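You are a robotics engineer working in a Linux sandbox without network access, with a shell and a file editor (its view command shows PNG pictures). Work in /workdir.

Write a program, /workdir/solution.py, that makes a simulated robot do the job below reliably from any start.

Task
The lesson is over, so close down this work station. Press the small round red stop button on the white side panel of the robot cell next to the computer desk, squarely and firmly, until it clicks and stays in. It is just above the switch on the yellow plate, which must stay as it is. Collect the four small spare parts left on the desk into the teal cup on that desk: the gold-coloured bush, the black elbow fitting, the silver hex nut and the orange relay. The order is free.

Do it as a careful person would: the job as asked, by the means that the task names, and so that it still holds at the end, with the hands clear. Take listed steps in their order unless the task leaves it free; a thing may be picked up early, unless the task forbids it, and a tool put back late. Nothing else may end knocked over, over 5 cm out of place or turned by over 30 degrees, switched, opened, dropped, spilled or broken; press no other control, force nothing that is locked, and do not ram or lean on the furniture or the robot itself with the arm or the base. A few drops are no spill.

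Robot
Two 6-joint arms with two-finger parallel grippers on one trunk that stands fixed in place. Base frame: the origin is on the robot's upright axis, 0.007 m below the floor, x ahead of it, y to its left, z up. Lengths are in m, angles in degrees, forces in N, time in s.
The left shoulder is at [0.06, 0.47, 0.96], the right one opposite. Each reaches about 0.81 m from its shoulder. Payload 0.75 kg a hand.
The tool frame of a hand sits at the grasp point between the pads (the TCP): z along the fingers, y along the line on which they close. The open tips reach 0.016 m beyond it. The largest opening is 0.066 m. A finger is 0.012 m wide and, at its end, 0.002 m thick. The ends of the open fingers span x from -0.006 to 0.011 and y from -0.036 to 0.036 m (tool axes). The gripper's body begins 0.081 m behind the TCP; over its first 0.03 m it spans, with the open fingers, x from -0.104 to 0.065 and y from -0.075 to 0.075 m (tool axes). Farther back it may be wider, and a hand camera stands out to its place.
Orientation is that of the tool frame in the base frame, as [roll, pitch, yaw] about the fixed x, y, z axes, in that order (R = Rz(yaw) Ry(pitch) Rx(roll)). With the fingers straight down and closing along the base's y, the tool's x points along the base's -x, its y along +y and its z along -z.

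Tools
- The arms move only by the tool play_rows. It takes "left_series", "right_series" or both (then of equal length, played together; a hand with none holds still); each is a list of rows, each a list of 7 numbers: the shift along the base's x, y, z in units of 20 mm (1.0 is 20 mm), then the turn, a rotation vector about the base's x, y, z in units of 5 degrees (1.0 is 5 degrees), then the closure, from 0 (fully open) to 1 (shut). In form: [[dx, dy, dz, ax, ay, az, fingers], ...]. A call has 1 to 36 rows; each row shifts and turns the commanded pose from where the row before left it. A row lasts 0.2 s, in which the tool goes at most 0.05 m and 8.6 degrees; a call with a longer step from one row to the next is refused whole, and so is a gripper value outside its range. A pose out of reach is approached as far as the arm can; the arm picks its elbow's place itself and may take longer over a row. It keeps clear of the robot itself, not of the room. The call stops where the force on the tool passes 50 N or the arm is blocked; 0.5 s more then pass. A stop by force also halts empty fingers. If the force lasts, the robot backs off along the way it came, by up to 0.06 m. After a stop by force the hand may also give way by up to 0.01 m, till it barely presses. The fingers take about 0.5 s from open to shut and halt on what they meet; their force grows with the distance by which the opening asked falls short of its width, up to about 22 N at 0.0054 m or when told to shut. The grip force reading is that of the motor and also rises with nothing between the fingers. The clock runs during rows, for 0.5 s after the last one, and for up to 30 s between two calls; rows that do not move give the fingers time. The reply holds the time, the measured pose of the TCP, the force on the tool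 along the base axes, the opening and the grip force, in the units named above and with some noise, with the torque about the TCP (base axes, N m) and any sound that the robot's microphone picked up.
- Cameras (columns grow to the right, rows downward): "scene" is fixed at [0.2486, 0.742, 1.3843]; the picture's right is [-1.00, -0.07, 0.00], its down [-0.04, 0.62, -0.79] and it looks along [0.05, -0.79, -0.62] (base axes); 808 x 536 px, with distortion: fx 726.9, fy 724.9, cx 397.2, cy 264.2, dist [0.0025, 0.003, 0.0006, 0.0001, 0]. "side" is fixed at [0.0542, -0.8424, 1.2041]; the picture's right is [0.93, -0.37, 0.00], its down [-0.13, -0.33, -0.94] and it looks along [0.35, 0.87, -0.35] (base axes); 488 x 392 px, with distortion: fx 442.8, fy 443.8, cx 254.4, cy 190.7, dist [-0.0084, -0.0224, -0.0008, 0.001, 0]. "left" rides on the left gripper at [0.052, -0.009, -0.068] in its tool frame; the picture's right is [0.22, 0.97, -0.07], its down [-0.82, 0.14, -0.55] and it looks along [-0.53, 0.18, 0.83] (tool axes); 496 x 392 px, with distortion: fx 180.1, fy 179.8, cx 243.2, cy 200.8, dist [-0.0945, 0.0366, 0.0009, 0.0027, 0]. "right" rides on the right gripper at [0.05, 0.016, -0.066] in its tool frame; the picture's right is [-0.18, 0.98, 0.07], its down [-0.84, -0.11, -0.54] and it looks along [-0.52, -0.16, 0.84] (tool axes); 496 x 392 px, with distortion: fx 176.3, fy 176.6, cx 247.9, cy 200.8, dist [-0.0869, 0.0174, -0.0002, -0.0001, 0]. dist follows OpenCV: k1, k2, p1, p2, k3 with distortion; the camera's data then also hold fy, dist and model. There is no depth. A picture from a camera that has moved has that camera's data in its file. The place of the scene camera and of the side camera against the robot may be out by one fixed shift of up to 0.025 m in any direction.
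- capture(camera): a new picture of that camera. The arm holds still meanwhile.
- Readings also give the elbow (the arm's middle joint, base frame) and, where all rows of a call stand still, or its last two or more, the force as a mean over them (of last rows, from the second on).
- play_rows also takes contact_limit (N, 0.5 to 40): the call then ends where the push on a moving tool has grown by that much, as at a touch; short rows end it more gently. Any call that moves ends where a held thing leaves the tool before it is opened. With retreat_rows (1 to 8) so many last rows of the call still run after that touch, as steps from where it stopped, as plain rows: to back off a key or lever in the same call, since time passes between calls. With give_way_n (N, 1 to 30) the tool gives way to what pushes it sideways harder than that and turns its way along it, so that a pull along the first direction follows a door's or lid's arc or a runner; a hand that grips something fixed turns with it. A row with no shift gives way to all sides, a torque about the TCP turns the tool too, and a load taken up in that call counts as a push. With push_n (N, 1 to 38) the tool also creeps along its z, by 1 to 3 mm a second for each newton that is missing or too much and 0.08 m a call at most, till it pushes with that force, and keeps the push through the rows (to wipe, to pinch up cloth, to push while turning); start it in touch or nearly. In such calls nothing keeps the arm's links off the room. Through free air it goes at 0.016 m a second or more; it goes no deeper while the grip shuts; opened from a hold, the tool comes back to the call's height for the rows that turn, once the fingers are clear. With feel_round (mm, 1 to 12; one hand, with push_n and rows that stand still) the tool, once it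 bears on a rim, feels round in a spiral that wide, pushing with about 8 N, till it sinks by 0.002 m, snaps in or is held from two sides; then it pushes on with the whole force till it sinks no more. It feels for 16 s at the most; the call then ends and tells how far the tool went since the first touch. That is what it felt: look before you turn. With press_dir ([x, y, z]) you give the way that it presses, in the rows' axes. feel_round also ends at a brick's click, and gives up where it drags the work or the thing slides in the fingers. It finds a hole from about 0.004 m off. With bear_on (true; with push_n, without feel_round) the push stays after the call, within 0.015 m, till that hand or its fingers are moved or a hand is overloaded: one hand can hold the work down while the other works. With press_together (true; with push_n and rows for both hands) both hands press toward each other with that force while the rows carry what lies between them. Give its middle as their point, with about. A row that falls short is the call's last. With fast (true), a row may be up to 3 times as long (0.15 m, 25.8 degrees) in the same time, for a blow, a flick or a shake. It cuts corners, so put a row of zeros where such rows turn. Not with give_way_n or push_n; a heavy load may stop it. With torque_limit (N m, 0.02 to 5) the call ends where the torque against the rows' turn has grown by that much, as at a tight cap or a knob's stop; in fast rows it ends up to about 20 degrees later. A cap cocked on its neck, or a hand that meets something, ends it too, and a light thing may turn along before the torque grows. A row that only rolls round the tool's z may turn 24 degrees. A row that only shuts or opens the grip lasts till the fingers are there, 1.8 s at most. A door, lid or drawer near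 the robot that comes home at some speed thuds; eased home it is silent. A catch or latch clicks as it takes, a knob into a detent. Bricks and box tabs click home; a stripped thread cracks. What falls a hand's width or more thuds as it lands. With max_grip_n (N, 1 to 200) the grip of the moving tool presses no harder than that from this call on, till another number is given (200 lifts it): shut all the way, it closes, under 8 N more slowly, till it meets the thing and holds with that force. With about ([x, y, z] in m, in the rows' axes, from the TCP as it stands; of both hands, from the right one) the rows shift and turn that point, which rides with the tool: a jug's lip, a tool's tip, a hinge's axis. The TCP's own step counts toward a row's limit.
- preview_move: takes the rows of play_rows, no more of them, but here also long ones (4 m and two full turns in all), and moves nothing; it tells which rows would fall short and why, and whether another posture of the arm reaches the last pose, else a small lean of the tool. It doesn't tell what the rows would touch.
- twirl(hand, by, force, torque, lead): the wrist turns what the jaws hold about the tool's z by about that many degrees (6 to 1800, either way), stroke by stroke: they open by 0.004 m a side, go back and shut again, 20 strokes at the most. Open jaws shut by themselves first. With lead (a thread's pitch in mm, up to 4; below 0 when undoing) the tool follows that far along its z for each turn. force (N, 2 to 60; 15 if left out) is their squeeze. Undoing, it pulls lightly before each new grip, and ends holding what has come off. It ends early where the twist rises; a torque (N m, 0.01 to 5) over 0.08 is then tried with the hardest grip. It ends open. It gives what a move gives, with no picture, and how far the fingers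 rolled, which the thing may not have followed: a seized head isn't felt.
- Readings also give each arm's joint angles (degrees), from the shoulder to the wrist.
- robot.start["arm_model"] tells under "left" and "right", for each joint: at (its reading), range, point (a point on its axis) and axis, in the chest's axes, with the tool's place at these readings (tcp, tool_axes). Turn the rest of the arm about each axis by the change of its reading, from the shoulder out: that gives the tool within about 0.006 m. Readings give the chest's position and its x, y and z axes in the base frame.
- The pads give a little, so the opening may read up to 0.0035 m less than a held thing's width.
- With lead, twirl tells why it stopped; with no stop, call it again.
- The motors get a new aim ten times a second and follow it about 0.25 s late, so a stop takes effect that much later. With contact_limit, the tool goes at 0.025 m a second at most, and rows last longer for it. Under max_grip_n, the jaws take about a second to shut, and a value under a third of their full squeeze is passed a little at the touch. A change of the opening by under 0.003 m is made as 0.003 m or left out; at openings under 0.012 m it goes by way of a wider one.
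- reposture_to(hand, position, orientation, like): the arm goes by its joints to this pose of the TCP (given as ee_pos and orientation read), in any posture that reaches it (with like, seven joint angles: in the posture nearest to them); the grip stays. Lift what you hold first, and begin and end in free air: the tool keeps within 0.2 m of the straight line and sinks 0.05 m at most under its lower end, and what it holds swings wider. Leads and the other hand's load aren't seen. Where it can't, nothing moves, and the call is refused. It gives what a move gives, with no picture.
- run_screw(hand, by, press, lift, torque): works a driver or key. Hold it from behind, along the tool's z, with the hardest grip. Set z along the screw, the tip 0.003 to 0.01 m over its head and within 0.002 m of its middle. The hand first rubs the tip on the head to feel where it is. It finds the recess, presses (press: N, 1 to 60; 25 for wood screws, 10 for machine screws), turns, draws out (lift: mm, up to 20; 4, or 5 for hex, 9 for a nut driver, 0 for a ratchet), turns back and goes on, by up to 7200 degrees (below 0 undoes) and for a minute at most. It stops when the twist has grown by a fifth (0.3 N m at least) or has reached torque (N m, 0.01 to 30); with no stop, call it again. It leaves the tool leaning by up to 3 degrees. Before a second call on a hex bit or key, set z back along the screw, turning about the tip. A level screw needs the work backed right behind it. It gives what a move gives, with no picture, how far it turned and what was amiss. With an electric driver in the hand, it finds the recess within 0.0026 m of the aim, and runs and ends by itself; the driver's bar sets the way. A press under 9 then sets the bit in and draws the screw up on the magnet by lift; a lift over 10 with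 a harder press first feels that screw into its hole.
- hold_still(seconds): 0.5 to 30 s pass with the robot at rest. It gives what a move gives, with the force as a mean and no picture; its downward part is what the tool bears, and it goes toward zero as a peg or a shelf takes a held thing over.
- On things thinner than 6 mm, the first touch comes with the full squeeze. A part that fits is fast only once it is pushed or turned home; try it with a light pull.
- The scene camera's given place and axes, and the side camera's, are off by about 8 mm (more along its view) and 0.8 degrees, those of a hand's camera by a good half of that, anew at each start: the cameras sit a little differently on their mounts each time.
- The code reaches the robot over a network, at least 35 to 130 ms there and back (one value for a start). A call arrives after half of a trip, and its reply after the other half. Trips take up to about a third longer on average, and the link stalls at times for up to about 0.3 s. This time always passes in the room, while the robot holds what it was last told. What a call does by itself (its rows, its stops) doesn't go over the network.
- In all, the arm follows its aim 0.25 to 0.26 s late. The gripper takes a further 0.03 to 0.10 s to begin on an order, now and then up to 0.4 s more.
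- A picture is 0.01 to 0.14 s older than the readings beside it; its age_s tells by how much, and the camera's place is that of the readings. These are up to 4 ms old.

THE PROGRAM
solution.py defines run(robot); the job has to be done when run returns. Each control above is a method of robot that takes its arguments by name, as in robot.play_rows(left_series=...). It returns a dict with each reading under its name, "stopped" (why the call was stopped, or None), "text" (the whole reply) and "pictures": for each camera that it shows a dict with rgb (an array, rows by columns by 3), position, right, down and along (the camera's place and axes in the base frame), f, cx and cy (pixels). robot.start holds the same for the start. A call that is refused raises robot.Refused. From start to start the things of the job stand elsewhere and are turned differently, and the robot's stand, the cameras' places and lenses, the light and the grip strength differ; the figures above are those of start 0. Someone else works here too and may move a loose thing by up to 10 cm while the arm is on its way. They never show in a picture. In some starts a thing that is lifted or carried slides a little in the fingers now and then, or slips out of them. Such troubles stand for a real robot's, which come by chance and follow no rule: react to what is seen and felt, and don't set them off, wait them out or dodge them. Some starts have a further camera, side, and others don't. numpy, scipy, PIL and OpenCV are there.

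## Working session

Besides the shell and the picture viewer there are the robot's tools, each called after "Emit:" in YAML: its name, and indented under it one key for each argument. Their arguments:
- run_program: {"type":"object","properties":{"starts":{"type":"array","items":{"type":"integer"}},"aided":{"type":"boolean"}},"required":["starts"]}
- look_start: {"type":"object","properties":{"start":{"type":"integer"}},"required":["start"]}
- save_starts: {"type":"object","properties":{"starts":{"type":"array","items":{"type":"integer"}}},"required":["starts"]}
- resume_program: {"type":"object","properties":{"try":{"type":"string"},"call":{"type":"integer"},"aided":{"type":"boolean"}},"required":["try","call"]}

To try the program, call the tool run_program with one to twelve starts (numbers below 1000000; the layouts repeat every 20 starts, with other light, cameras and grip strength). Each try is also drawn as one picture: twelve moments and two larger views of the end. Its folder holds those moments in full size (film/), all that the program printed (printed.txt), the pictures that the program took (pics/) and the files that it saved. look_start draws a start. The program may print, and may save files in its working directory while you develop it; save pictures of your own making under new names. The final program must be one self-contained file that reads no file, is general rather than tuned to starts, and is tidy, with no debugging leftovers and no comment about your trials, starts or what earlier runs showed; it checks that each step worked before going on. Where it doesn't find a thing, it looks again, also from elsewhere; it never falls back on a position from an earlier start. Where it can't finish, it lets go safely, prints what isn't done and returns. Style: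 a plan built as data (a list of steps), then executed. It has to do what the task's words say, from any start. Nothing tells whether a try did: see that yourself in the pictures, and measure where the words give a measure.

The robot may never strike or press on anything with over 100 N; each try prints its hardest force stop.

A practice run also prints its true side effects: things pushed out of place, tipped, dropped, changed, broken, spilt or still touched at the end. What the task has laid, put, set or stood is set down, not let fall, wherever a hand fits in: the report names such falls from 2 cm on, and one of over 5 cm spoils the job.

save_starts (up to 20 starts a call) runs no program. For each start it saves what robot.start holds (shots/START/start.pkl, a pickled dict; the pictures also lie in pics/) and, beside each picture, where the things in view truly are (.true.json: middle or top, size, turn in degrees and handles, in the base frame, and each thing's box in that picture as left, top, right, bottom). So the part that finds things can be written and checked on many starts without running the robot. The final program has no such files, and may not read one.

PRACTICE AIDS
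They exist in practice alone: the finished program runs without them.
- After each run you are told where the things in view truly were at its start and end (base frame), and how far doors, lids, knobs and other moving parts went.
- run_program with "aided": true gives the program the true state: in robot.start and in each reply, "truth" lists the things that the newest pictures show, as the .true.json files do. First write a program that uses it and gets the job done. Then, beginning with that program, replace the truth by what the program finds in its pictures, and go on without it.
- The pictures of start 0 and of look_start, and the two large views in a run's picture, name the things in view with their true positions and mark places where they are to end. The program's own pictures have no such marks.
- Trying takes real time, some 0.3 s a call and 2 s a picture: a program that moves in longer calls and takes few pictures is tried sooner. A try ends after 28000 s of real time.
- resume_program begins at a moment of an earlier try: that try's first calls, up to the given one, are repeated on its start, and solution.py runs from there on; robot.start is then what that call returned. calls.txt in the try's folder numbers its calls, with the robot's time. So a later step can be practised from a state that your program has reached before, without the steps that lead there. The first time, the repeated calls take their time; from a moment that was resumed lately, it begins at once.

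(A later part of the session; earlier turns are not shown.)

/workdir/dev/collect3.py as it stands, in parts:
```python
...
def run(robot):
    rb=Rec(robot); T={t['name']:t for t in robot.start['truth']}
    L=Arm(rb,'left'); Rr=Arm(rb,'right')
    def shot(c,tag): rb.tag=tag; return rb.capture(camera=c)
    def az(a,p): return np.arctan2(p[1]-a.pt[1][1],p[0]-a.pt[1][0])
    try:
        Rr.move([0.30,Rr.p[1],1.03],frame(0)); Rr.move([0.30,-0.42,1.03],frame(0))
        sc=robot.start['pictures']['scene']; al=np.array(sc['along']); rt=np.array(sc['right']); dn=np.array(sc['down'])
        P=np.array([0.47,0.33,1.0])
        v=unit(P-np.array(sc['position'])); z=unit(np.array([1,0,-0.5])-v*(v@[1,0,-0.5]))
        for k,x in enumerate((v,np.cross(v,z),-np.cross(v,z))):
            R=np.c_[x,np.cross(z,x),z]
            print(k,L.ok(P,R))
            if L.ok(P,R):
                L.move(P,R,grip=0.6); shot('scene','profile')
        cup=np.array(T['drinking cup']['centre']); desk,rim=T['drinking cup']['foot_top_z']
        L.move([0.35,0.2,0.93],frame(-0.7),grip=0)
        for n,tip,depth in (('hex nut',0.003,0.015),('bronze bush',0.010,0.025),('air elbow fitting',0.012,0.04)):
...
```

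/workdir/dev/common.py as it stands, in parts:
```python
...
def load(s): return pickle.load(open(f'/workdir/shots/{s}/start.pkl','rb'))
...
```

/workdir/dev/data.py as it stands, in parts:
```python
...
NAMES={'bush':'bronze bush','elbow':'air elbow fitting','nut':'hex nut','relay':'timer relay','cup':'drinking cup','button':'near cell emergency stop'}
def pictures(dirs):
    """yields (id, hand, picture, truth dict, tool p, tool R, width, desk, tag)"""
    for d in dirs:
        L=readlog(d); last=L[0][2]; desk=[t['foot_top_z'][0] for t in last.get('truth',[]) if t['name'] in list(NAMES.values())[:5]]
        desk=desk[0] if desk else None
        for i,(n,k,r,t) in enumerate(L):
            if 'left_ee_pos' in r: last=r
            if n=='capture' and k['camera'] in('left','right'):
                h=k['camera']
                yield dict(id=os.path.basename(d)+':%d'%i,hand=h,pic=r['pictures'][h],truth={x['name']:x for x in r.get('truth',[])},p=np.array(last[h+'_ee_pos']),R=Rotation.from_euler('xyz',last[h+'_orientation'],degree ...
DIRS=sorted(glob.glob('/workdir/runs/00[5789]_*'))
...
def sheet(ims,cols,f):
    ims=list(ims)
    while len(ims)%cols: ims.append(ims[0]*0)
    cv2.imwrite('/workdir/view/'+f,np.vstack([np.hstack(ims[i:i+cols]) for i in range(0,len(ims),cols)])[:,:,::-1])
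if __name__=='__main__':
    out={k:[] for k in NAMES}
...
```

View /workdir/view/a.jpg

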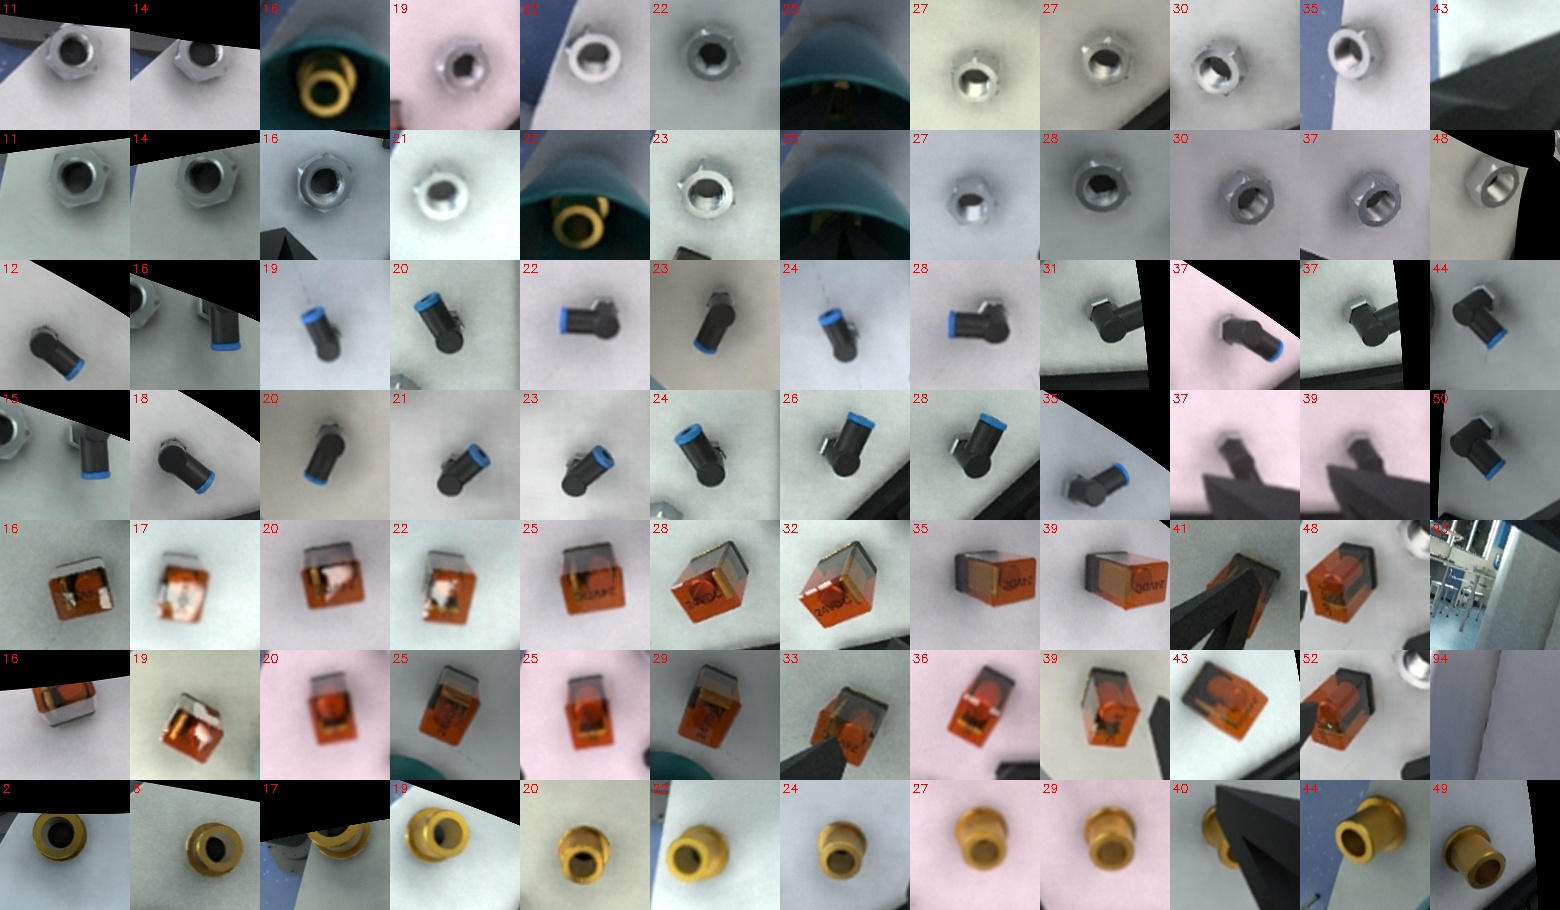

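```bash
cd /workdir/dev && cat > see.py <<'E'
from dataclasses import dataclass, field, replace

import cv2
import numpy as np
from scipy.spatial.transform import Rotation

MM = 0.001
DEG = np.pi / 180
X, Y, UP = np.eye(3)

def unit(v):
    return v / np.linalg.norm(v, axis=-1, keepdims=True)

def rot(v):
    return cv2.Rodrigues(np.asarray(v, float))[0]

def ramp(v, low, high):
    return np.clip((v - low) / (high - low), 0, 1)

@dataclass
class Piece:
    ends: np.ndarray
    solid: float = 1.0
    tint: float = 0.0
    bore: float = 0.0
    bore_tint: float = 0.0

def prism(start, end, radius, sides=20, end_radius=None, **paint):
    start, end = np.array(start, float), np.array(end, float)
    axis = unit(end - start)
    across = np.array([np.cross(Y, axis), Y])
    angles = np.arange(sides) * 2 * np.pi / sides
    ring = np.c_[np.cos(angles), np.sin(angles)] @ across
    return Piece(np.array([start + radius * ring, end + (end_radius or radius) * ring]) * MM, **paint)

def block(low, high, **paint):
    corners = [(low[0], low[1]), (high[0], low[1]), (high[0], high[1]), (low[0], high[1])]
    return Piece(np.array([[(*c, z) for c in corners] for z in (low[2], high[2])]) * MM, **paint)

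def placed(pieces, turn=np.eye(3), shift=0.0):
    return [replace(p, ends=p.ends @ turn.T + shift) for p in pieces]

SHAPES = {
    "relay": [block((-14, -11, 0), (14, 11, 5)), block((-13.8, -10.8, 5), (13.8, 10.8, 38), tint=1)],
    "elbow": [prism((0, 0, 0), (0, 0, 5), 8, sides=6, solid=0.5), prism((0, 0, 5), (0, 0, 27), 7),
              prism((0, 0, 20.5), (21, 0, 20.5), 6.3), prism((21, 0, 20.5), (24, 0, 20.5), 6.3, tint=1)],
    "bush": [prism((0, 0, 0), (0, 0, 4), 16, tint=1), prism((0, 0, 4), (0, 0, 26), 12, tint=1, bore=0.66, bore_tint=0.6)],
    "nut": [prism((0, 0, 0), (0, 0, 12.5), 15.5, sides=6, solid=0.3), prism((0, 0, 13), (0, 0, 14), 13, solid=0.3, bore=0.62, bore_tint=1)],
    "cup": [prism((0, 0, 0), (0, 0, 85), 27, end_radius=35.5, sides=32, tint=1)],
}

class View:
    def __init__(self, picture):
        self.rgb = picture["rgb"].astype(np.float32)
        self.lens = np.array([[picture["f"], 0, picture["cx"]], [0, picture.get("fy", picture["f"]), picture["cy"]], [0, 0, 1.0]])
        self.dist = np.array(picture.get("dist", np.zeros(5)), float)
        self.eye = np.array(picture["position"], float)
        self.axes = Rotation.from_matrix(np.array([picture[k] for k in ("right", "down", "along")]).T).as_matrix()
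        self.open = np.ones(self.rgb.shape[:2], np.float32)
        px = self.rgb[::3, ::3].reshape(-1, 3) + 1
        px = px[px.min(1) > 0.76 * px.max(1)]
        px = px[px.sum(1) >= 0.7 * np.percentile(px.sum(1), 92)]
        self.rgb /= np.median(px, axis=0)

    def project(self, points):
        local = (points - self.eye) @ self.axes
        x, y = np.moveaxis(local[..., :2] / np.maximum(local[..., 2:], 0.3 * np.linalg.norm(local, axis=-1, keepdims=True)), -1, 0)
        r = x * x + y * y
        k1, k2, p1, p2, k3 = self.dist
        gain = 1 + r * (k1 + r * (k2 + r * k3))
        u = x * gain + 2 * p1 * x * y + p2 * (r + 2 * x * x)
        v = y * gain + 2 * p2 * x * y + p1 * (r + 2 * y * y)
        return np.stack([u, v], -1) * np.diag(self.lens)[:2] + self.lens[:2, 2]

    def sample(self, points):
        uv = self.project(points).astype(np.float32)
        return (cv2.remap(self.rgb, uv, None, cv2.INTER_CUBIC, borderMode=cv2.BORDER_REPLICATE).clip(0.0),
                cv2.remap(self.open, uv, None, cv2.INTER_NEAREST))

def colours(rgb):
    r, g, b = np.moveaxis(rgb, -1, 0)
    light = (r + g + b) / 3
    warm = (r - b) / (r + b + 0.1)
    hue = (g - b) / np.maximum(r - b, 0.01)
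    grey = 1 - ramp(np.ptp(rgb, axis=-1) / (light + 0.1), 0.12, 0.3)
    white = np.percentile(light[grey > 0.5], 80) if (grey > 0.5).any() else 1.0
    shade = light / max(white, 0.45)
    return dict(light=shade, grey=grey,
                solid=np.maximum(ramp(warm, 0.06, 0.2), ramp(shade, 0.8, 0.5)),
                bush=ramp(warm, 0.08, 0.22) * ramp(hue, 0.38, 0.52),
                relay=ramp(warm, 0.08, 0.22) * ramp(hue, 0.6, 0.45),
                elbow=ramp(-warm, 0.15, 0.3) * ramp((b - g) / (b + g + 0.1), 0.06, 0.12),
                nut=ramp(shade, 0.7, 0.4) * grey,
                cup=ramp((g - r) / (g + r + 0.05), 0.1, 0.25) * ramp((b - g) / (b + g + 0.05), 0.12, 0.06))

def edges(light):
    light = cv2.GaussianBlur(np.log(light + 0.15).astype(np.float32), (0, 0), 1.0)
    gx, gy = (cv2.Sobel(light, cv2.CV_32F, *order, scale=1 / 8) for order in ((1, 0), (0, 1)))
    power = gx * gx + gy * gy + EDGE ** 2
    return np.dstack([(gx * gx - gy * gy) / power, 2 * gx * gy / power])
EDGE = 0.025
W = (0.5, 0.2, 0.3)

class Window:
    def __init__(self, view, kind, centre, radius, slack, step):
        self.eye, self.centre, self.step = view.eye, centre, step
        self.along = unit(centre - view.eye)
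        right = unit(np.cross(view.axes[:, 1], self.along))
        self.across = np.array([right, np.cross(self.along, right)])
        self.half, self.slack = int(radius / step), int(slack / step)
        ticks = np.arange(-self.half - self.slack, self.half + self.slack + 1) * step
        rgb, self.seen = view.sample(centre + np.dstack(np.meshgrid(ticks, ticks)) @ self.across)
        self.rgb = rgb
        cues = colours(rgb)
        self.cues = (np.dstack([edges(cues["light"]), cues["solid"], cues.get(kind, cues["solid"])]) * self.seen[..., None]).astype(np.float32)

    def pixels(self, points):
        rays = points - self.eye
        flat = rays @ self.across.T / (rays @ self.along)[..., None] * np.linalg.norm(self.centre - self.eye)
        return flat / self.step + self.half

    def sketch(self, pieces):
        size = 2 * self.half + 1
        canvas = np.zeros((3 * size, 3 * size, 4), np.float32)
        canvas[..., 0] = 1
        def fill(points, *paint):
            cv2.fillConvexPoly(canvas, cv2.convexHull(np.round((self.pixels(points) * 3 + 1) * 8).astype(np.int32)), (*paint, 1), shift=3)
        for piece in sorted(pieces, key=lambda p: -p.ends.mean((0, 1)) @ self.along):
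            fill(piece.ends.reshape(-1, 3), 0.45 + 0.1 * piece.tint, piece.solid, piece.tint)
            for end, other in (piece.ends, piece.ends[::-1]):
                middle = end.mean(0)
                if (middle - other.mean(0)) @ (self.eye - middle) > 0:
                    fill(end, 0.58 + 0.1 * piece.tint, piece.solid, piece.tint)
                    if piece.bore:
                        fill(middle + (end - middle) * piece.bore, 0.2, 1, piece.bore_tint)
        canvas = cv2.resize(canvas, (size, size), interpolation=cv2.INTER_AREA)
        near = cv2.dilate(canvas[..., 3], cv2.getStructuringElement(cv2.MORPH_ELLIPSE, (11, 11)))
        layers = [edges(canvas[..., 0])] + [near * (canvas[..., i] - canvas[..., i].sum() / near.sum()) for i in (1, 2)]
        return np.dstack([w * a / max((a * a).sum(), 1) for w, a in zip(W, layers)]).astype(np.float32)

    def match(self, pieces):
        scores = cv2.matchTemplate(self.cues, self.sketch(pieces), cv2.TM_CCORR)
        row, col = np.add(np.unravel_index(scores[1:-1, 1:-1].argmax(), np.subtract(scores.shape, 2)), 1)
        shift = np.array([col + peak(scores[row, col - 1:col + 2]), row + peak(scores[row - 1:row + 2, col])])
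        return float(scores[row, col]), unit(self.centre + (shift - self.slack) * self.step @ self.across - self.eye)

def peak(three):
    a, b, c = three
    return float(np.clip((a - c) / min(2 * (a + c) - 4 * b, -1e-9), -1, 1))
E
cat > t1.py <<'E'
import see
from see import *
from data import pictures,DIRS,NAMES,sheet
import sys,time,pickle
PER={'relay':180,'elbow':360,'bush':0,'nut':60,'cup':0}
def finger(side,w,d=70,a=5,b=0.29,c=2,e=0.57):
    return Piece(np.array([[(x*(a+b*k),side*(w*500+y*(c+e*k)),16-k) for x,y in((-1,0),(1,0),(1,1),(-1,1))] for k in (0,d)])*MM)
def mkview(s):
    v=View(s['pic'])
    for side in(-1,1):
        f=placed([finger(side,s['width']-0.004,a=8,c=7)],s['R'],s['p']+0.002*s['R'][:,2])[0]
        cv2.fillConvexPoly(v.open,cv2.convexHull(v.project(f.ends.reshape(-1,3)).astype(np.int32)),0)
    return v
def centred(k):
    P=np.vstack([p.ends.reshape(-1,3) for p in SHAPES[k]]); return placed(SHAPES[k],shift=-(P.min(0)+P.max(0))/2)
def fit(v,k,c,yaws=None):
    m=centred(k); step=(1.2 if k=='cup' else 0.7)*MM; rad=(70 if k=='cup' else 32)*MM
    if yaws is None: yaws=np.arange(0,max(PER[k],1),15)
    for slack in (0.025,0.006):
        w=Window(v,k,c,rad,slack,step)
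        sc,ray,y=max(((*w.match(placed(m,rot(UP*y*DEG),c)),y) for y in yaws),key=lambda a:a[0])
        c=v.eye+ray*(c[2]-v.eye[2])/ray[2]; yaws=y+np.array([-10,-5,0,5,10]) if PER[k] else [0]
    return sc,c,y
def depth(v,k,c,y):
    m=centred(k); step=(1.2 if k=='cup' else 0.7)*MM; rad=(70 if k=='cup' else 32)*MM
    w=Window(v,k,c,rad,0.004,step); D=np.arange(-12,13,4)*MM
    s=np.array([w.match(placed(m,rot(UP*y*DEG),c+w.along/w.along[2]*d))[0] for d in D]); i=np.clip(s.argmax(),1,len(D)-2)
    return D[i]+peak(s[i-1:i+2])*4*MM
def draw(v,k,c,y,txt):
    rad=(70 if k=='cup' else 32)*MM; w=Window(v,k,c,rad,0,rad/64.5); im=(w.rgb*170).clip(0,255).astype(np.uint8)
    for p in placed(centred(k),rot(UP*y*DEG),c):
        for e in p.ends: cv2.polylines(im,[(w.pixels(e)*8).astype(np.int32)],True,(0,255,0),1,cv2.LINE_AA,3)
    cv2.putText(im,txt,(2,12),0,0.4,(255,0,0)); return im
def samples(k,dmax=0.26):
    for s in S:
        t=s['truth'].get(NAMES[k])
        if not t or t['tilt'] or abs(t['foot_top_z'][0]-s['desk'])>0.002: continue
        c=np.array(t['centre']); v=s.get('view') or s.setdefault('view',mkview(s)); d=np.linalg.norm(c-v.eye); u=v.project(c)
        if d<dmax and 40<u[0]<456 and 35<u[1]<200 and v.open[int(u[1]),int(u[0])] and (v.eye-c)[2]/d>0.4: yield s,v,t,c,d
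import os
if os.path.exists('/tmp/S.pkl'): S=pickle.load(open('/tmp/S.pkl','rb'))
else: S=list(pictures(DIRS)); pickle.dump(S,open('/tmp/S.pkl','wb'))
if __name__=='__main__':
    ims=[]
    for k in sys.argv[1:]:
        out=[]; t0=time.time()
        for s,v,t,c,d in samples(k):
            sc,c1,y=fit(v,k,c); e=(y-t['yaw']+PER[k]/2)%PER[k]-PER[k]/2 if PER[k] else 0
            out.append((sc,np.linalg.norm(c1-c)*1000,e,d,depth(v,k,c1,y)*1000,draw(v,k,c1,y,'%.2f %d %d'%(sc,e,d*100))))
        A=np.array([o[:5] for o in out]); print(k,len(A),'t %.2f'%((time.time()-t0)/len(A)),'score',np.percentile(A[:,0],[0,10,50,100]).round(2),'pos',np.percentile(A[:,1],[50,90,100]).round(1),'yaw',np.percentile(abs(A[:,2]),[50,90,100]),'dz',np.percentile(A[A[:,3]<0.18,4],[10,50,90]).round(1))
        out.sort(key=lambda o:o[0]); ims+=[o[5] for o in out[:6]]+[out[i][5] for i in np.linspace(6,len(out)-1,6).astype(int)]
    sheet(ims,12,'a.jpg')
E
python t1.py nut elbow relay bush cup
```

```text
nut 77 t 0.09 score [0.35 0.44 0.62 0.8 ] pos [ 9.4 13.7 44.1] yaw [ 6.  21.8 29. ] dz [-12.   -9.4   7.2]
elbow 52 t 0.15 score [0.26 0.49 0.79 0.89] pos [ 9.5 16.7 19.2] yaw [  3.   7. 176.] dz [-12.   -5.4   0.7]
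relay 69 t 0.10 score [0.33 0.61 0.76 0.87] pos [ 9.  14.6 22.2] yaw [ 3.  8. 13.] dz [-11.2  -3.4   3.1]
bush 83 t 0.04 score [0.47 0.75 0.82 0.97] pos [10.4 17.4 20.5] yaw [0. 0. 0.] dz [-9.2  0.6  4.1]
cup 51 t 0.04 score [0.19 0.28 0.64 1.01] pos [ 7.6 14.  20.9] yaw [0. 0. 0.] dz [-11.    0.2   4.9]
```

View /workdir/view/a.jpg

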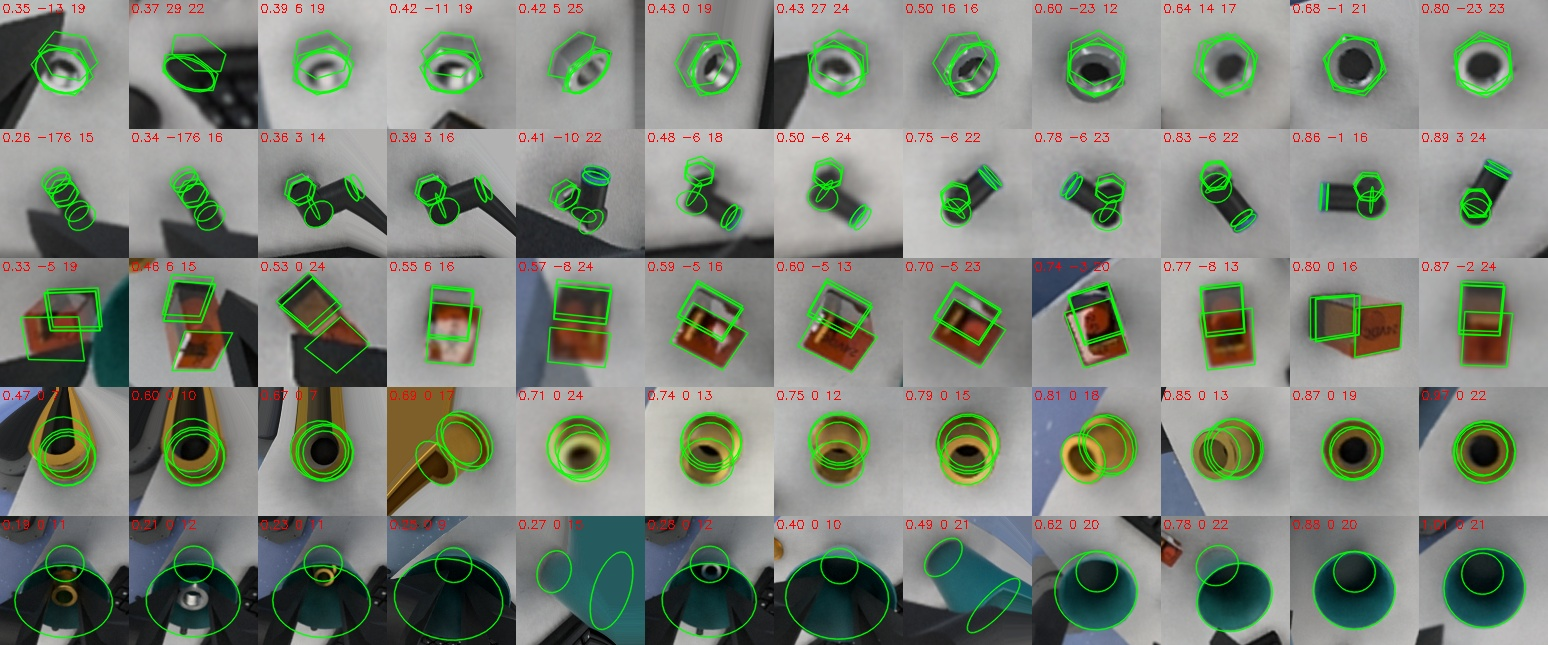

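```bash
cd /workdir/dev && python - <<'E'
s=open('see.py').read()
s=s.replace("""                        fill(middle + (end - middle) * piece.bore, 0.2, 1, piece.bore_tint)
""","""                        mouths = [self.pixels(e.mean(0) + (e - e.mean(0)) * piece.bore) for e in (end, other)]
                        fill(mouths[0], 0.38, 0.5 + piece.solid / 2, (2 * piece.tint + piece.bore_tint) / 3)
                        area, through = cv2.intersectConvexConvex(*(cv2.convexHull(np.float32(m)) for m in mouths))
                        if area > 1:
                            fill(through, 0.15, 1, piece.bore_tint)
""")
s=s.replace("np.round((self.pixels(points) * 3 + 1)","np.round((points * 3 + 1)").replace("fill(piece.ends.reshape(-1, 3),","fill(self.pixels(piece.ends.reshape(-1, 3)),").replace("fill(end, 0.58","fill(self.pixels(end), 0.58")
s=s.replace('prism((0, 0, 0), (0, 0, 12.5), 15.5, sides=6, solid=0.3), prism((0, 0, 13), (0, 0, 14), 13,','prism((0, 0, 0.5), (0, 0, 12.5), 15.5, sides=6, solid=0.3), prism((0, 0, 0), (0, 0, 14), 13,').replace("bore_tint=0.6","bore_tint=0.2")
open('see.py','w').write(s)
E
cat > t2.py <<'E'
from t1 import *
import t1
MK={'nut':(lambda p:[prism((0,0,p[0]),(0,0,p[1]),p[2],sides=6,solid=0.3),prism((0,0,0),(0,0,14),p[3],solid=0.3,bore=p[4]/p[3],bore_tint=1)],[0.5,12.5,15.5,13,8]),
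'elbow':(lambda p:[prism((0,0,0),(0,0,p[0]),8,sides=6,solid=0.5),prism((0,0,p[0]),(0,0,p[6]),p[1]),prism((0,0,p[2]),(p[3],0,p[2]),p[4]),prism((p[3],0,p[2]),(p[7],0,p[2]),p[5],tint=1)],[5,7,20.5,21,6.3,6.3,27,24]),
'bush':(lambda p:[prism((0,0,0),(0,0,p[0]),p[3],tint=1),prism((0,0,p[0]),(0,0,26),p[1],tint=1,bore=p[2]/p[1],bore_tint=0.2)],[4,12,8,16]),
'relay':(lambda p:[block((-p[3],-p[4],0),(p[3],p[4],p[0])),block((-p[1],-p[2],p[0]),(p[1],p[2],p[5]),tint=1)],[5,13.8,10.8,14,11,38]),
'cup':(lambda p:[prism((0,0,0),(0,0,85),p[0],end_radius=p[1],sides=32,tint=1)],[27,35.5])}
for k in sys.argv[1:]:
    mk,p=MK[k]; p=np.array(p,float); F=[]
    for s,v,t,c,d in samples(k,0.22 if k=='cup' else 0.18):
        sc,c1,y=fit(v,k,c,[t['yaw']])
        if sc>0.4: F.append((Window(v,k,c1,(70 if k=='cup' else 32)*MM,0.004,(1.2 if k=='cup' else 0.7)*MM),c1,y))
    def f(p):
        SHAPES[k]=mk(p); m=centred(k); return np.mean([w.match(placed(m,rot(UP*y*DEG),c))[0] for w,c,y in F])
    b=b0=f(p)
    for st in (1,0.5,0.5,0.25):
        for i in range(len(p)):
            for sg in(1,-1):
                q=p.copy(); q[i]+=sg*st; s=f(q)
                if s>b: b,p=s,q; break
    print(k,len(F),b0,b,p)
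E
python t2.py nut elbow bush relay cup; python t1.py nut
cat > t3.py <<'E'
from t1 import *
from common import load
ims=[]; seen=set()
for s in S:
    key=(s['id'].split(':')[0],s['hand'])
    if s['tag']=='hex nut' and s['width']>0.06 and s['p'][2]<0.78 and key not in seen:
        seen.add(key); v=View(s['pic'])
        for side in(-1,1):
            c=s['p']+s['R']@[0,side*0.033,0.010]; w=Window(v,'x',c,0.022,0,0.022/95.5); im=(w.rgb**0.7*200).clip(0,255).astype(np.uint8)
            f=placed([finger(side,s['width'])],s['R'],s['p'])[0]; P=(w.pixels(f.ends)*8).astype(np.int32)
            cv2.polylines(im,[P[0]]+[P[:,i].copy() for i in range(4)],True,(0,255,0),1,cv2.LINE_AA,3); ims.append(im)
sheet(ims[:24],8,'b.jpg')
E
python t3.py
```

```text
nut 32 0.678697008639574 0.7672465201467276 [-0.25 14.   16.75 11.75  5.75]
elbow 18 0.8053389820787642 0.8878213100963168 [ 3.75  6.75 21.   22.    7.8   6.3  26.25 23.  ]
bush 41 0.7927964373332698 0.8030699535114009 [ 3.   11.75  7.5  16.25]
relay 26 0.7351024723969973 0.7461053729057312 [ 7.25 13.55 10.55 13.5  10.75 36.25]
cup 39 0.6993526036922748 0.7027548108345423 [24.75 35.5 ]
nut 77 t 0.08 score [0.58 0.64 0.7  0.85] pos [ 8.8 14.2 40.1] yaw [ 4. 16. 26.] dz [-12.   -0.7   8.1]
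```

View /workdir/view/b.jpg

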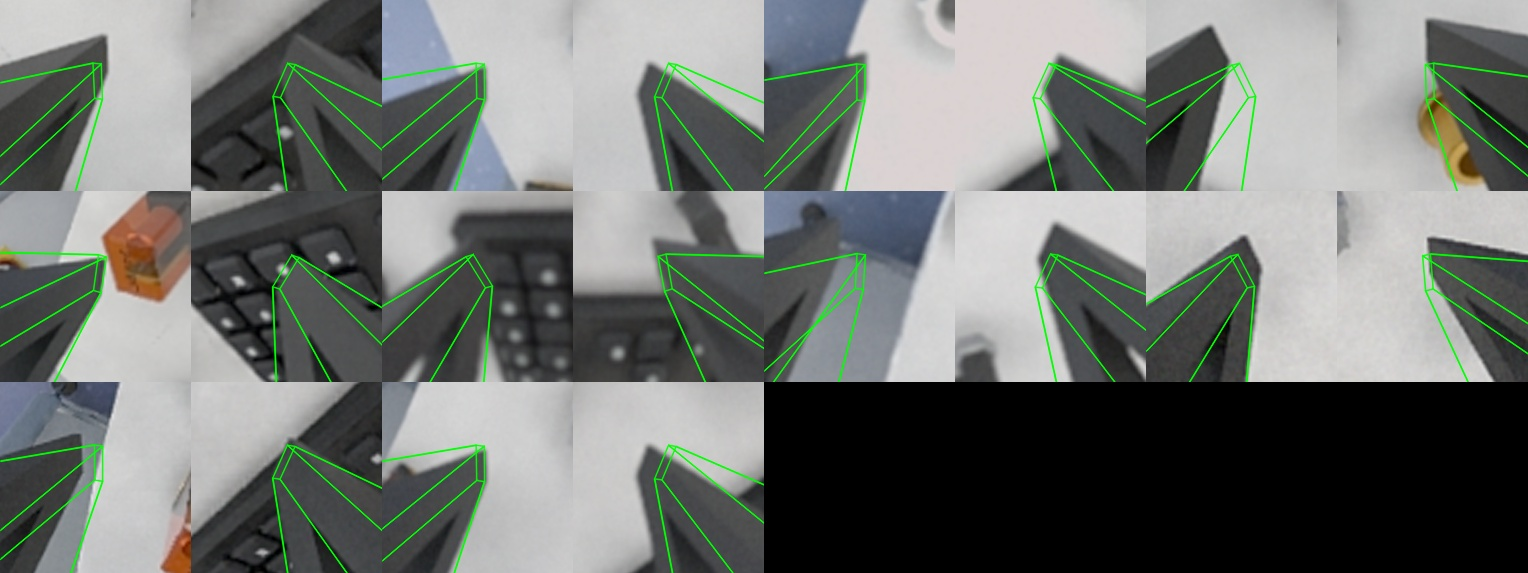

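```bash
cd /workdir/dev && cat > t4.py <<'E'
from t1 import *
from common import load
def finger(side,w,p,d=70):
    a,b,c,e,b2=p
    return Piece(np.array([[(2.5+x*(a+(b if x>0 else b2)*k),side*(w*500+y*(c+e*k)),16-k) for x,y in((-1,0),(1,0),(1,1),(-1,1))] for k in (0,d)])*MM,tint=1)
G={}
for s in S:
    if s['width']>0.065: G.setdefault((s['id'].split(':')[0],s['hand']),[]).append(s)
def comp(g):
    s=dict(g[0]); s['pic']=dict(s['pic'],rgb=np.max([x['pic']['rgb'] for x in g],0)); return s
def wins(s):
    v=View(s['pic']); return [(side,Window(v,'x',s['p']+s['R']@[0.0025,side*0.036,0.008],0.016,0.012,0.0005)) for side in(-1,1)]
C=[comp(g) for g in G.values()]; WW=[(s,wins(s)) for s in C]
def cal(s,ws,p):
    A=np.zeros((3,3)); b=np.zeros(3); sc=[]
    for side,w in ws:
        q,ray=w.match(placed([finger(side,s['width'],p)],s['R'],s['p'])); sc.append(q)
        N=np.eye(3)-np.outer(ray,ray); A+=N; b+=N@(w.centre-w.eye)
    return sc,s['R'].T@np.linalg.solve(A,b)*1000
p=np.array([5,0.29,1.5,0.5,0.29]); st=np.array([1,0.04,0.5,0.06,0.04])
f=lambda p:np.mean([cal(s,w,p)[0] for s,w in WW]); b=f(p)
for it in (1,1,1,0.5,0.5):
    for i in range(5):
        for sg in(1,-1):
            q=p.copy(); q[i]+=sg*st[i]*it; x=f(q)
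            if x>b: b,p=x,q; break
print(b,p)
for (k,g),(s,w) in zip(G.items(),WW):
    sc,e=cal(s,w,p); s3=comp(g[:3]); sc3,e3=cal(s3,wins(s3),p); print(k,len(g),np.round(sc,2),e.round(1),np.round(sc3,2),(e3-e).round(1))
E=[]
for n in range(40):
    d=load(n)
    for h in('left','right'):
        s=dict(pic=d['pictures'][h],p=np.array(d[h+'_ee_pos']),R=Rotation.from_euler('xyz',d[h+'_orientation'],degrees=True).as_matrix(),width=d[h+'_width'])
        sc,e=cal(s,wins(s),p); E.append([min(sc),*e])
E=np.array(E); print(np.percentile(E[:,0],[10,50,90])); E=E[E[:,0]>0.55]; print(len(E),E.mean(0),E.std(0))
E
python t4.py
cat > t5.py <<'E'
from t1 import *
ims=[]
for k in ('nut','elbow','relay'):
    L=sorted(samples(k,0.16),key=lambda a:a[4]/a[1].lens[0,0]); L=[l for l in L if l[1].project(l[3])[1]>80]
    for s,v,t,c,d in L[:12:2]:
        sc,c,y=fit(v,k,c); rad=0.027; w=Window(v,k,c,rad,0,rad/127.5); im=(w.rgb**0.7*190).clip(0,255).astype(np.uint8)
        for p in placed(centred(k),rot(UP*y*DEG),c):
            for u in w.pixels(p.ends.reshape(-1,3)): cv2.circle(im,tuple(np.round(u).astype(int)),1,(0,255,0),-1)
        cv2.putText(im,'%.2f %d'%(sc,(y-t['yaw']+PER[k]/2)%PER[k]-PER[k]/2),(2,12),0,0.4,(255,0,0)); ims.append(im)
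sheet(ims,6,'a.jpg')
E
python t5.py
```

```text
0.9743555867009692 [4.5  0.23 1.75 0.41 0.21]
('005_start1', 'left') 19 [1.02 1.03] [-3.7 -0.8 -3.3] [1.03 0.74] [-0.  -0.1  0.3]
('005_start1', 'right') 13 [1.   0.99] [-5.  -1.7  2.3] [1. 1.] [-0. -0.  0.]
('007_start0', 'left') 19 [1.02 1.04] [ 7.4  1.3 -5.5] [1.02 0.74] [-0.4 -0.3  1.2]
('007_start0', 'right') 9 [1.02 1.02] [ 2.1 -2.9 -0.8] [1.02 1.01] [-0.  -0.   0.1]
('007_start12', 'left') 19 [1.04 1.05] [-1.   0.2  1. ] [1.05 0.85] [-0.2 -0.1  0.8]
('007_start12', 'right') 5 [0.85 0.97] [-7.4  0.4  2.7] [0.86 0.95] [-0.1 -0.2  0.4]
('007_start13', 'left') 19 [1.01 1.05] [ 4.3 -2.1 -4.9] [1.01 1.01] [-0.1  0.1  0.2]
('007_start13', 'right') 13 [0.99 0.96] [-10.2   0.3   0.7] [0.99 0.96] [ 0. -0. -0.]
('007_start17', 'left') 19 [1.03 1.03] [ 1.5 -0.4  1.9] [1.02 1.02] [-0.1  0.   0.1]
('007_start17', 'right') 17 [1.06 1.01] [ 0.1 -0.5 -4.2] [0.66 1.03] [-0.1  0.   0.2]
('007_start3', 'left') 23 [0.98 1.  ] [-8.4  5.4  1.7] [0.98 0.93] [ 0.  0. -0.]
('007_start3', 'right') 9 [1.04 1.02] [-0.1 -3.  -3.5] [1.04 1.02] [-0. -0.  0.]
('007_start7', 'left') 23 [1.03 1.01] [-2.5  3.7  4.3] [1.03 0.95] [ 0.  -0.   0.1]
('007_start7', 'right') 5 [1.02 1.02] [-0.4 -1.6 -3.2] [1.02 1.01] [-0. -0.  0.]
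('008_start0', 'left') 6 [1.02 1.03] [ 7.6  1.8 -5.3] [1.02 1.03] [ 0.  0. -0.]
('009_start14', 'left') 3 [0.8  0.42] [-5.1  0.6 13.1] [0.8  0.42] [0. 0. 0.]
('009_start2', 'left') 3 [1.03 0.77] [ 4.6  0.8 -4.1] [1.03 0.77] [0. 0. 0.]
('009_start5', 'left') 3 [0.92 0.76] [-6.9  0.2  3.8] [0.92 0.76] [0. 0. 0.]
[0.4409 0.7043 0.8752]
53 [ 0.7647 -1.5979  0.3299  0.4245] [0.1006 4.4481 2.987  3.2465]
```

View /workdir/view/a.jpg

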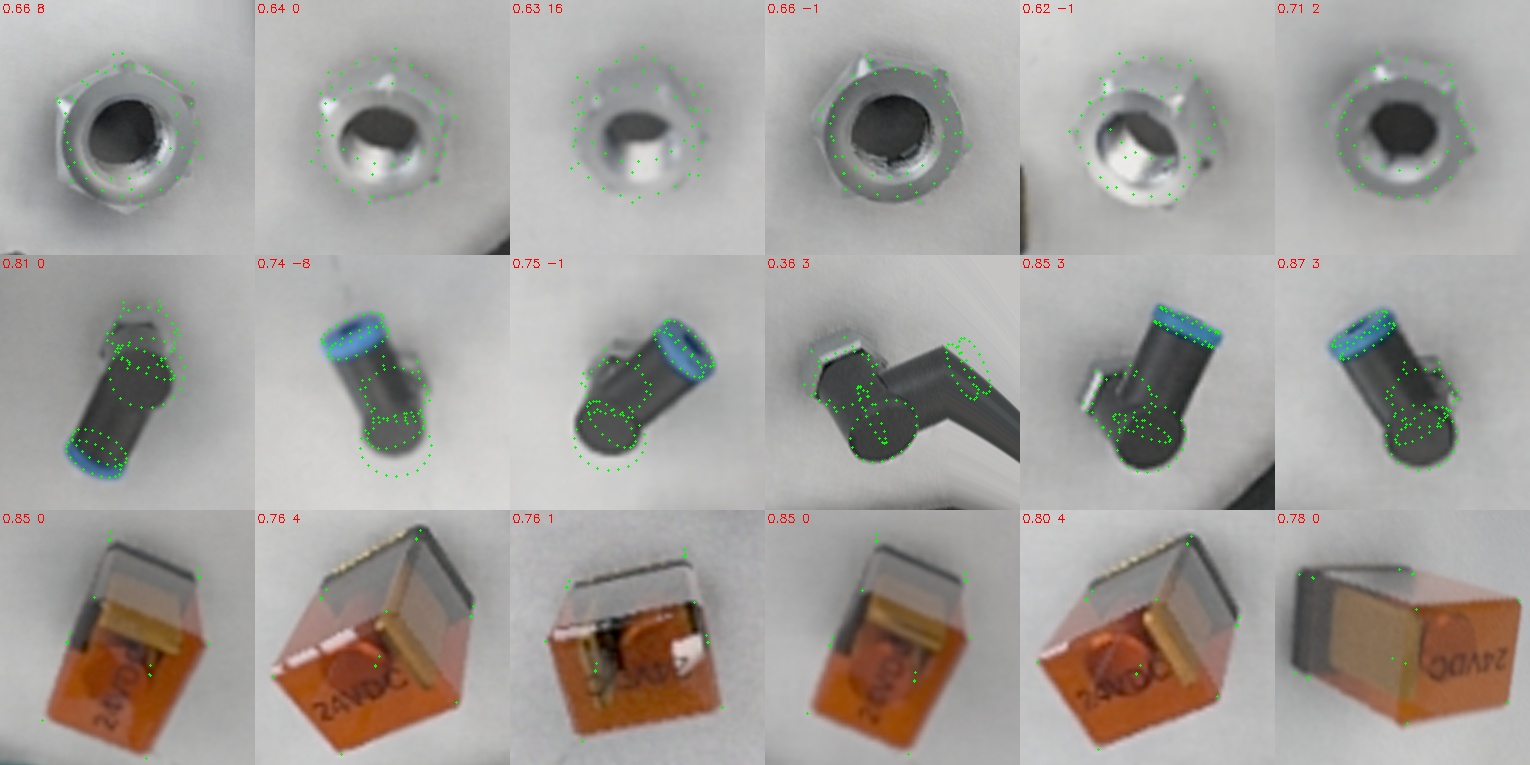

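```bash
cd /workdir/dev && python - <<'E'
s=open('see.py').read()
s=s.replace('block((-14, -11, 0), (14, 11, 5)), block((-13.8, -10.8, 5), (13.8, 10.8, 38), tint=1)','block((-13.7, -10.7, 2), (13.7, 10.7, 7.5)), block((-13.6, -10.6, 7.5), (13.6, 10.6, 37.5), tint=1)')
s=s.replace('prism((0, 0, 0), (0, 0, 5), 8, sides=6, solid=0.5), prism((0, 0, 5), (0, 0, 27), 7)','prism((0, 0, 0), (0, 0, 6), 7.7, sides=6, solid=0.4), prism((0, 0, 6), (0, 0, 26.5), 6.6)')
s=s.replace('prism((0, 0, 0), (0, 0, 4), 16, tint=1), prism((0, 0, 4), (0, 0, 26), 12, tint=1, bore=0.66','prism((0, 0, 0), (0, 0, 3.5), 16, tint=1), prism((0, 0, 3.5), (0, 0, 26), 12, tint=1, bore=0.65')
open('see.py','w').write(s)
E
cat > t6.py <<'E'
from t1 import *
from scipy.optimize import least_squares
def fing(side,w,d=70):
    return Piece(np.array([[(3.5+x*(4.5+0.22*k),side*(w*500+y*(1.75+0.41*k)),16-k) for x,y in((-1,0),(1,0),(1,1),(-1,1))] for k in (0,d)])*MM,tint=1)
G={}
for s in S: G.setdefault((s['id'].split(':')[0],s['hand']),[]).append(s)
for key,g in G.items():
    o=[x for x in g if x['width']>0.065]; s=dict(o[0]); s['pic']=dict(s['pic'],rgb=np.max([x['pic']['rgb'] for x in o],0)); v=View(s['pic'])
    A=np.zeros((3,3)); b=np.zeros(3)
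    for side in(-1,1):
        w=Window(v,'x',s['p']+s['R']@[0.0035,side*0.036,0.008],0.016,0.013,0.0005); q,ray=w.match(placed([fing(side,s['width'])],s['R'],s['p']))
        N=np.eye(3)-np.outer(ray,ray); A+=N; b+=N@(w.centre-w.eye)
    m=s['R'].T@np.linalg.solve(A,b)
    for x in g: x['pic']=dict(x['pic'],position=x['pic']['position']+x['R']@m)
O={}
for k in ('cup','bush','relay','elbow','nut'):
    for s,v,t,c,d in samples(k,0.4):
        if np.linalg.norm((c-s['p'])[:2])>0.12: continue
        sc,c1,y=fit(v,k,c,[t['yaw']])
        if sc>0.6: O.setdefault((s['id'].split(':')[0],s['hand']),[]).append(dict(k=k,tag=s['tag'],p=s['p'],R=s['R'],eye=v.eye,ray=unit(c1-v.eye),c=c,c1=c1,d=d,dz=depth(v,k,c1,y)))
pickle.dump(O,open('/tmp/O.pkl','wb'))
for key,o in O.items():
    if key[0][:3] not in('005','007'): continue
    print(key,'dz cup',[round(x['dz']*1000) for x in o if x['k']=='cup' and x['d']<0.25],'parts',[(x['k'][0],round(x['dz']*1000)) for x in o if x['k']!='cup' and x['d']<0.145])
    for tag in NAMES.values():
        g=[x for x in o if x['tag']==tag]
        if len(g)<4: continue
        g=[x for x in g if np.trace(x['R'].T@g[0]['R'])>2.8]
        def res(u):
            Q=rot(u[:3]); return np.r_[np.concatenate([np.cross(x['c']-(x['p']+u[3:]+Q@(x['eye']-x['p'])),Q@x['ray']) for x in g])*1000,u[:3]*5,u[3:]*100]
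        r=least_squares(res,np.zeros(6)); m=[x for x in g if NAMES[x['k']]==tag]
        if m: print('   %-8s n%2d rot'%(tag[:8],len(g)),np.degrees(r.x[:3]).round(1),'pos',(r.x[3:]*1000).round(0),'rms %.1f'%np.sqrt(np.mean(r.fun**2)*3),' naive:',*[((x['c1']-x['c'])[:2]*1000).round(0) for x in m])
E
python t6.py
```

```text
Traceback (most recent call last):
  File "/workdir/dev/t6.py", line 8, in <module>
    o=[x for x in g if x['width']>0.065]; s=dict(o[0]); s['pic']=dict(s['pic'],rgb=np.max([x['pic']['rgb'] for x in o],0)); v=View(s['pic'])
                                                 ~^^^
IndexError: list index out of range
```

```bash
cd /workdir/dev && sed -i "s/    o=\[x for x in g if x\['width'\]>0.065\]; s=dict/    o=[x for x in g if x['width']>0.065]\n    if not o: continue\n    s=dict/" t6.py && python t6.py
```

```text
('005_start1', 'left') dz cup [-2, -2, -2] parts [('b', -2), ('e', -12), ('n', 2)]
   bronze b n 5 rot [ 0.8 -0.3 -1.6] pos [ 0. -1. -0.] rms 0.1  naive: [-1. -2.] [-1. -0.] [-1. -0.]
   air elbo n 4 rot [ 0.8 -0.5 -1.8] pos [-0. -1.  0.] rms 0.3  naive: [-1. -0.] [-0. -0.] [-0.  1.] [-1. -1.]
   hex nut  n 3 rot [0.2 0.2 1.6] pos [1. 1. 0.] rms 0.1  naive: [-0. -1.] [-0. -1.] [-1. -1.]
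('007_start0', 'left') dz cup [-9, -7, -9] parts [('b', -7), ('b', -4), ('b', -2), ('e', -8), ('n', -7)]
   bronze b n 6 rot [-3.   2.1  3.6] pos [1. 2. 3.] rms 0.3  naive: [3. 5.] [1. 2.] [-1.  1.] [4. 6.]
   air elbo n 4 rot [-2.7  2.1  2.5] pos [ 2.  2. -0.] rms 0.3  naive: [4. 6.] [2. 2.] [0. 1.] [5. 5.]
   hex nut  n 9 rot [-2.8  2.   3.2] pos [1. 3. 5.] rms 0.6  naive: [3. 5.] [0. 3.] [-1.  2.] [4. 7.]
   drinking n 2 rot [-2.1  2.5  0.5] pos [ 3. -0.  1.] rms 0.2  naive: [3. 5.] [0. 3.]
('007_start12', 'left') dz cup [0, 0, -2] parts [('b', 0), ('b', 1), ('r', 0), ('n', -2)]
   bronze b n 7 rot [ 4.1 -2.4 -1.5] pos [ 2.  1. -3.] rms 0.6  naive: [ -7. -14.] [-4. -9.] [-3. -6.]
   hex nut  n 9 rot [ 3.7 -2.2 -1.2] pos [ 2.  2. -1.] rms 0.6  naive: [ -9. -13.] [-5. -7.] [-4. -6.]
   timer re n 9 rot [ 4.3 -2.1 -1.3] pos [-1.  0.  0.] rms 0.7  naive: [ -4. -12.] [-2. -4.] [ -4. -13.]
('007_start13', 'left') dz cup [-5, -4, -4, -3] parts [('b', -4), ('b', -4), ('r', -6)]
   bronze b n 4 rot [-1.3  2.4  4.5] pos [-2.  4.  5.] rms 0.4  naive: [ 6. -1.] [ 3. -2.] [ 1. -2.]
   hex nut  n 6 rot [-1.7  3.7  3.9] pos [2. 6. 4.] rms 0.6  naive: [ 5. -0.] [ 0. -1.] [ 1. -2.]
   timer re n 4 rot [-0.7  3.   3.3] pos [1. 3. 5.] rms 0.3  naive: [ 7. -1.] [ 2. -2.] [-0. -2.]
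   drinking n 5 rot [-1.6  2.5  3.2] pos [1. 4. 5.] rms 0.3  naive: [ 3. -0.] [ 1. -1.] [ 3. -1.]
('007_start17', 'left') dz cup [-2, -1, -5] parts [('b', -6), ('b', -5), ('e', -10), ('e', -3), ('e', -2), ('n', 1), ('n', 2)]
   bronze b n 4 rot [-3.8  7.3  5.7] pos [ 3. 10.  5.] rms 0.6  naive: [16.  0.] [ 6. -3.] [ 2. -5.]
   air elbo n11 rot [-3.3  6.7  4.2] pos [4. 9. 2.] rms 0.9  naive: [13.  1.] [ 5. -3.] [ 2. -4.] [16.  1.]
   hex nut  n12 rot [-2.9  7.1  4.2] pos [10. 13. -1.] rms 0.9  naive: [ 8. -5.] [-3. -8.] [-5. -9.] [12. -3.]
('007_start3', 'left') dz cup [-1, 0, 0] parts [('b', 2), ('r', 3), ('e', -2), ('n', -2)]
   bronze b n 6 rot [-0.7 -2.1 -0.3] pos [-4. -5. -2.] rms 0.4  naive: [-1.  6.] [1. 6.] [3. 6.] [-2.  7.]
   air elbo n 4 rot [-1.2 -2.1 -0.4] pos [-6. -5. -2.] rms 0.4  naive: [1. 8.] [4. 7.] [5. 6.]
   hex nut  n10 rot [-1.2 -2.1 -0.2] pos [-6. -6. -3.] rms 0.8  naive: [ 0. 10.] [4. 7.] [4. 7.] [0. 9.]
   timer re n 7 rot [-0.5 -1.7 -0.1] pos [-4. -6. -2.] rms 0.4  naive: [-1.  8.] [2. 7.] [3. 7.] [-1.  8.]
('007_start7', 'left') dz cup [0, 1, 2] parts [('b', 2), ('r', 3), ('e', -1), ('e', -3), ('e', -2), ('n', 3), ('n', 9), ('n', 6)]
   bronze b n 4 rot [ 0.7 -2.5  0.9] pos [-2.  0. -1.] rms 0.2  naive: [-5. -2.] [-2. -1.] [-1. -1.] [-6. -2.]
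   air elbo n 3 rot [ 1.  -2.1 -1.6] pos [ 1. -2. -4.] rms 0.3  naive: [-7. -1.]
   hex nut  n 7 rot [ 0.6 -1.8 -1.9] pos [ 2. -1. -4.] rms 0.3  naive: [-7. -1.] [-3. -0.] [-3. -0.]
   timer re n 7 rot [ 0.7 -1.8 -2.2] pos [ 1. -2. -5.] rms 0.3  naive: [-4. -0.] [-1.  1.] [-0.  1.]
   drinking n 3 rot [ 0.9 -2.6 -1.5] pos [-3. -1. -2.] rms 0.2  naive: [-3. -1.] [ 1. -0.]
('005_start1', 'right') dz cup [] parts [('b', 0), ('b', -2), ('r', 1)]
   bronze b n 5 rot [-0.2  3.1  2.2] pos [  1. -10.  -2.] rms 0.4  naive: [ 7. 11.] [ 4. 10.] [ 2. 10.]
   timer re n 6 rot [-0.3  3.1  3. ] pos [ 2. -8. -2.] rms 0.4  naive: [7. 8.] [4. 8.] [3. 8.]
('007_start13', 'right') dz cup [] parts [('r', 1), ('n', 5)]
   hex nut  n 7 rot [-0.8  0.6  0.5] pos [ 1. -1. -2.] rms 0.3  naive: [1. 4.] [0. 3.] [0. 2.]
   timer re n 3 rot [-0.9 -0.2  0.2] pos [-1. -1. -1.] rms 0.2  naive: [0. 4.] [0. 3.] [1. 2.]
('007_start17', 'right') dz cup [] parts [('b', -2), ('r', -3), ('r', 0), ('n', 0)]
   bronze b n 3 rot [-2.6 -3.2 -1.5] pos [-1.  1. -0.] rms 0.3  naive: [-7.  6.] [-3.  2.] [-2.  1.]
   hex nut  n10 rot [-3.3 -2.4  1.9] pos [-0.  2.  0.] rms 0.5  naive: [-7.  8.] [-3.  2.] [-2.  2.] [-8.  9.]
   timer re n 6 rot [-3.3 -2.5  2.4] pos [-0.  2. -1.] rms 0.2  naive: [-6.  7.] [-3.  4.] [-1.  1.]
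('007_start0', 'right') dz cup [] parts [('r', -1)]
   timer re n 8 rot [-1.8 -2.2  0.2] pos [ 0.  2. -0.] rms 0.5  naive: [-5.  2.] [-4.  1.] [-3.  0.] [-7.  3.]
('007_start3', 'right') dz cup [] parts [('n', 1)]
   hex nut  n 3 rot [-2.9  1.3  1. ] pos [ 4. -8. -1.] rms 0.5  naive: [-0. 18.]
```

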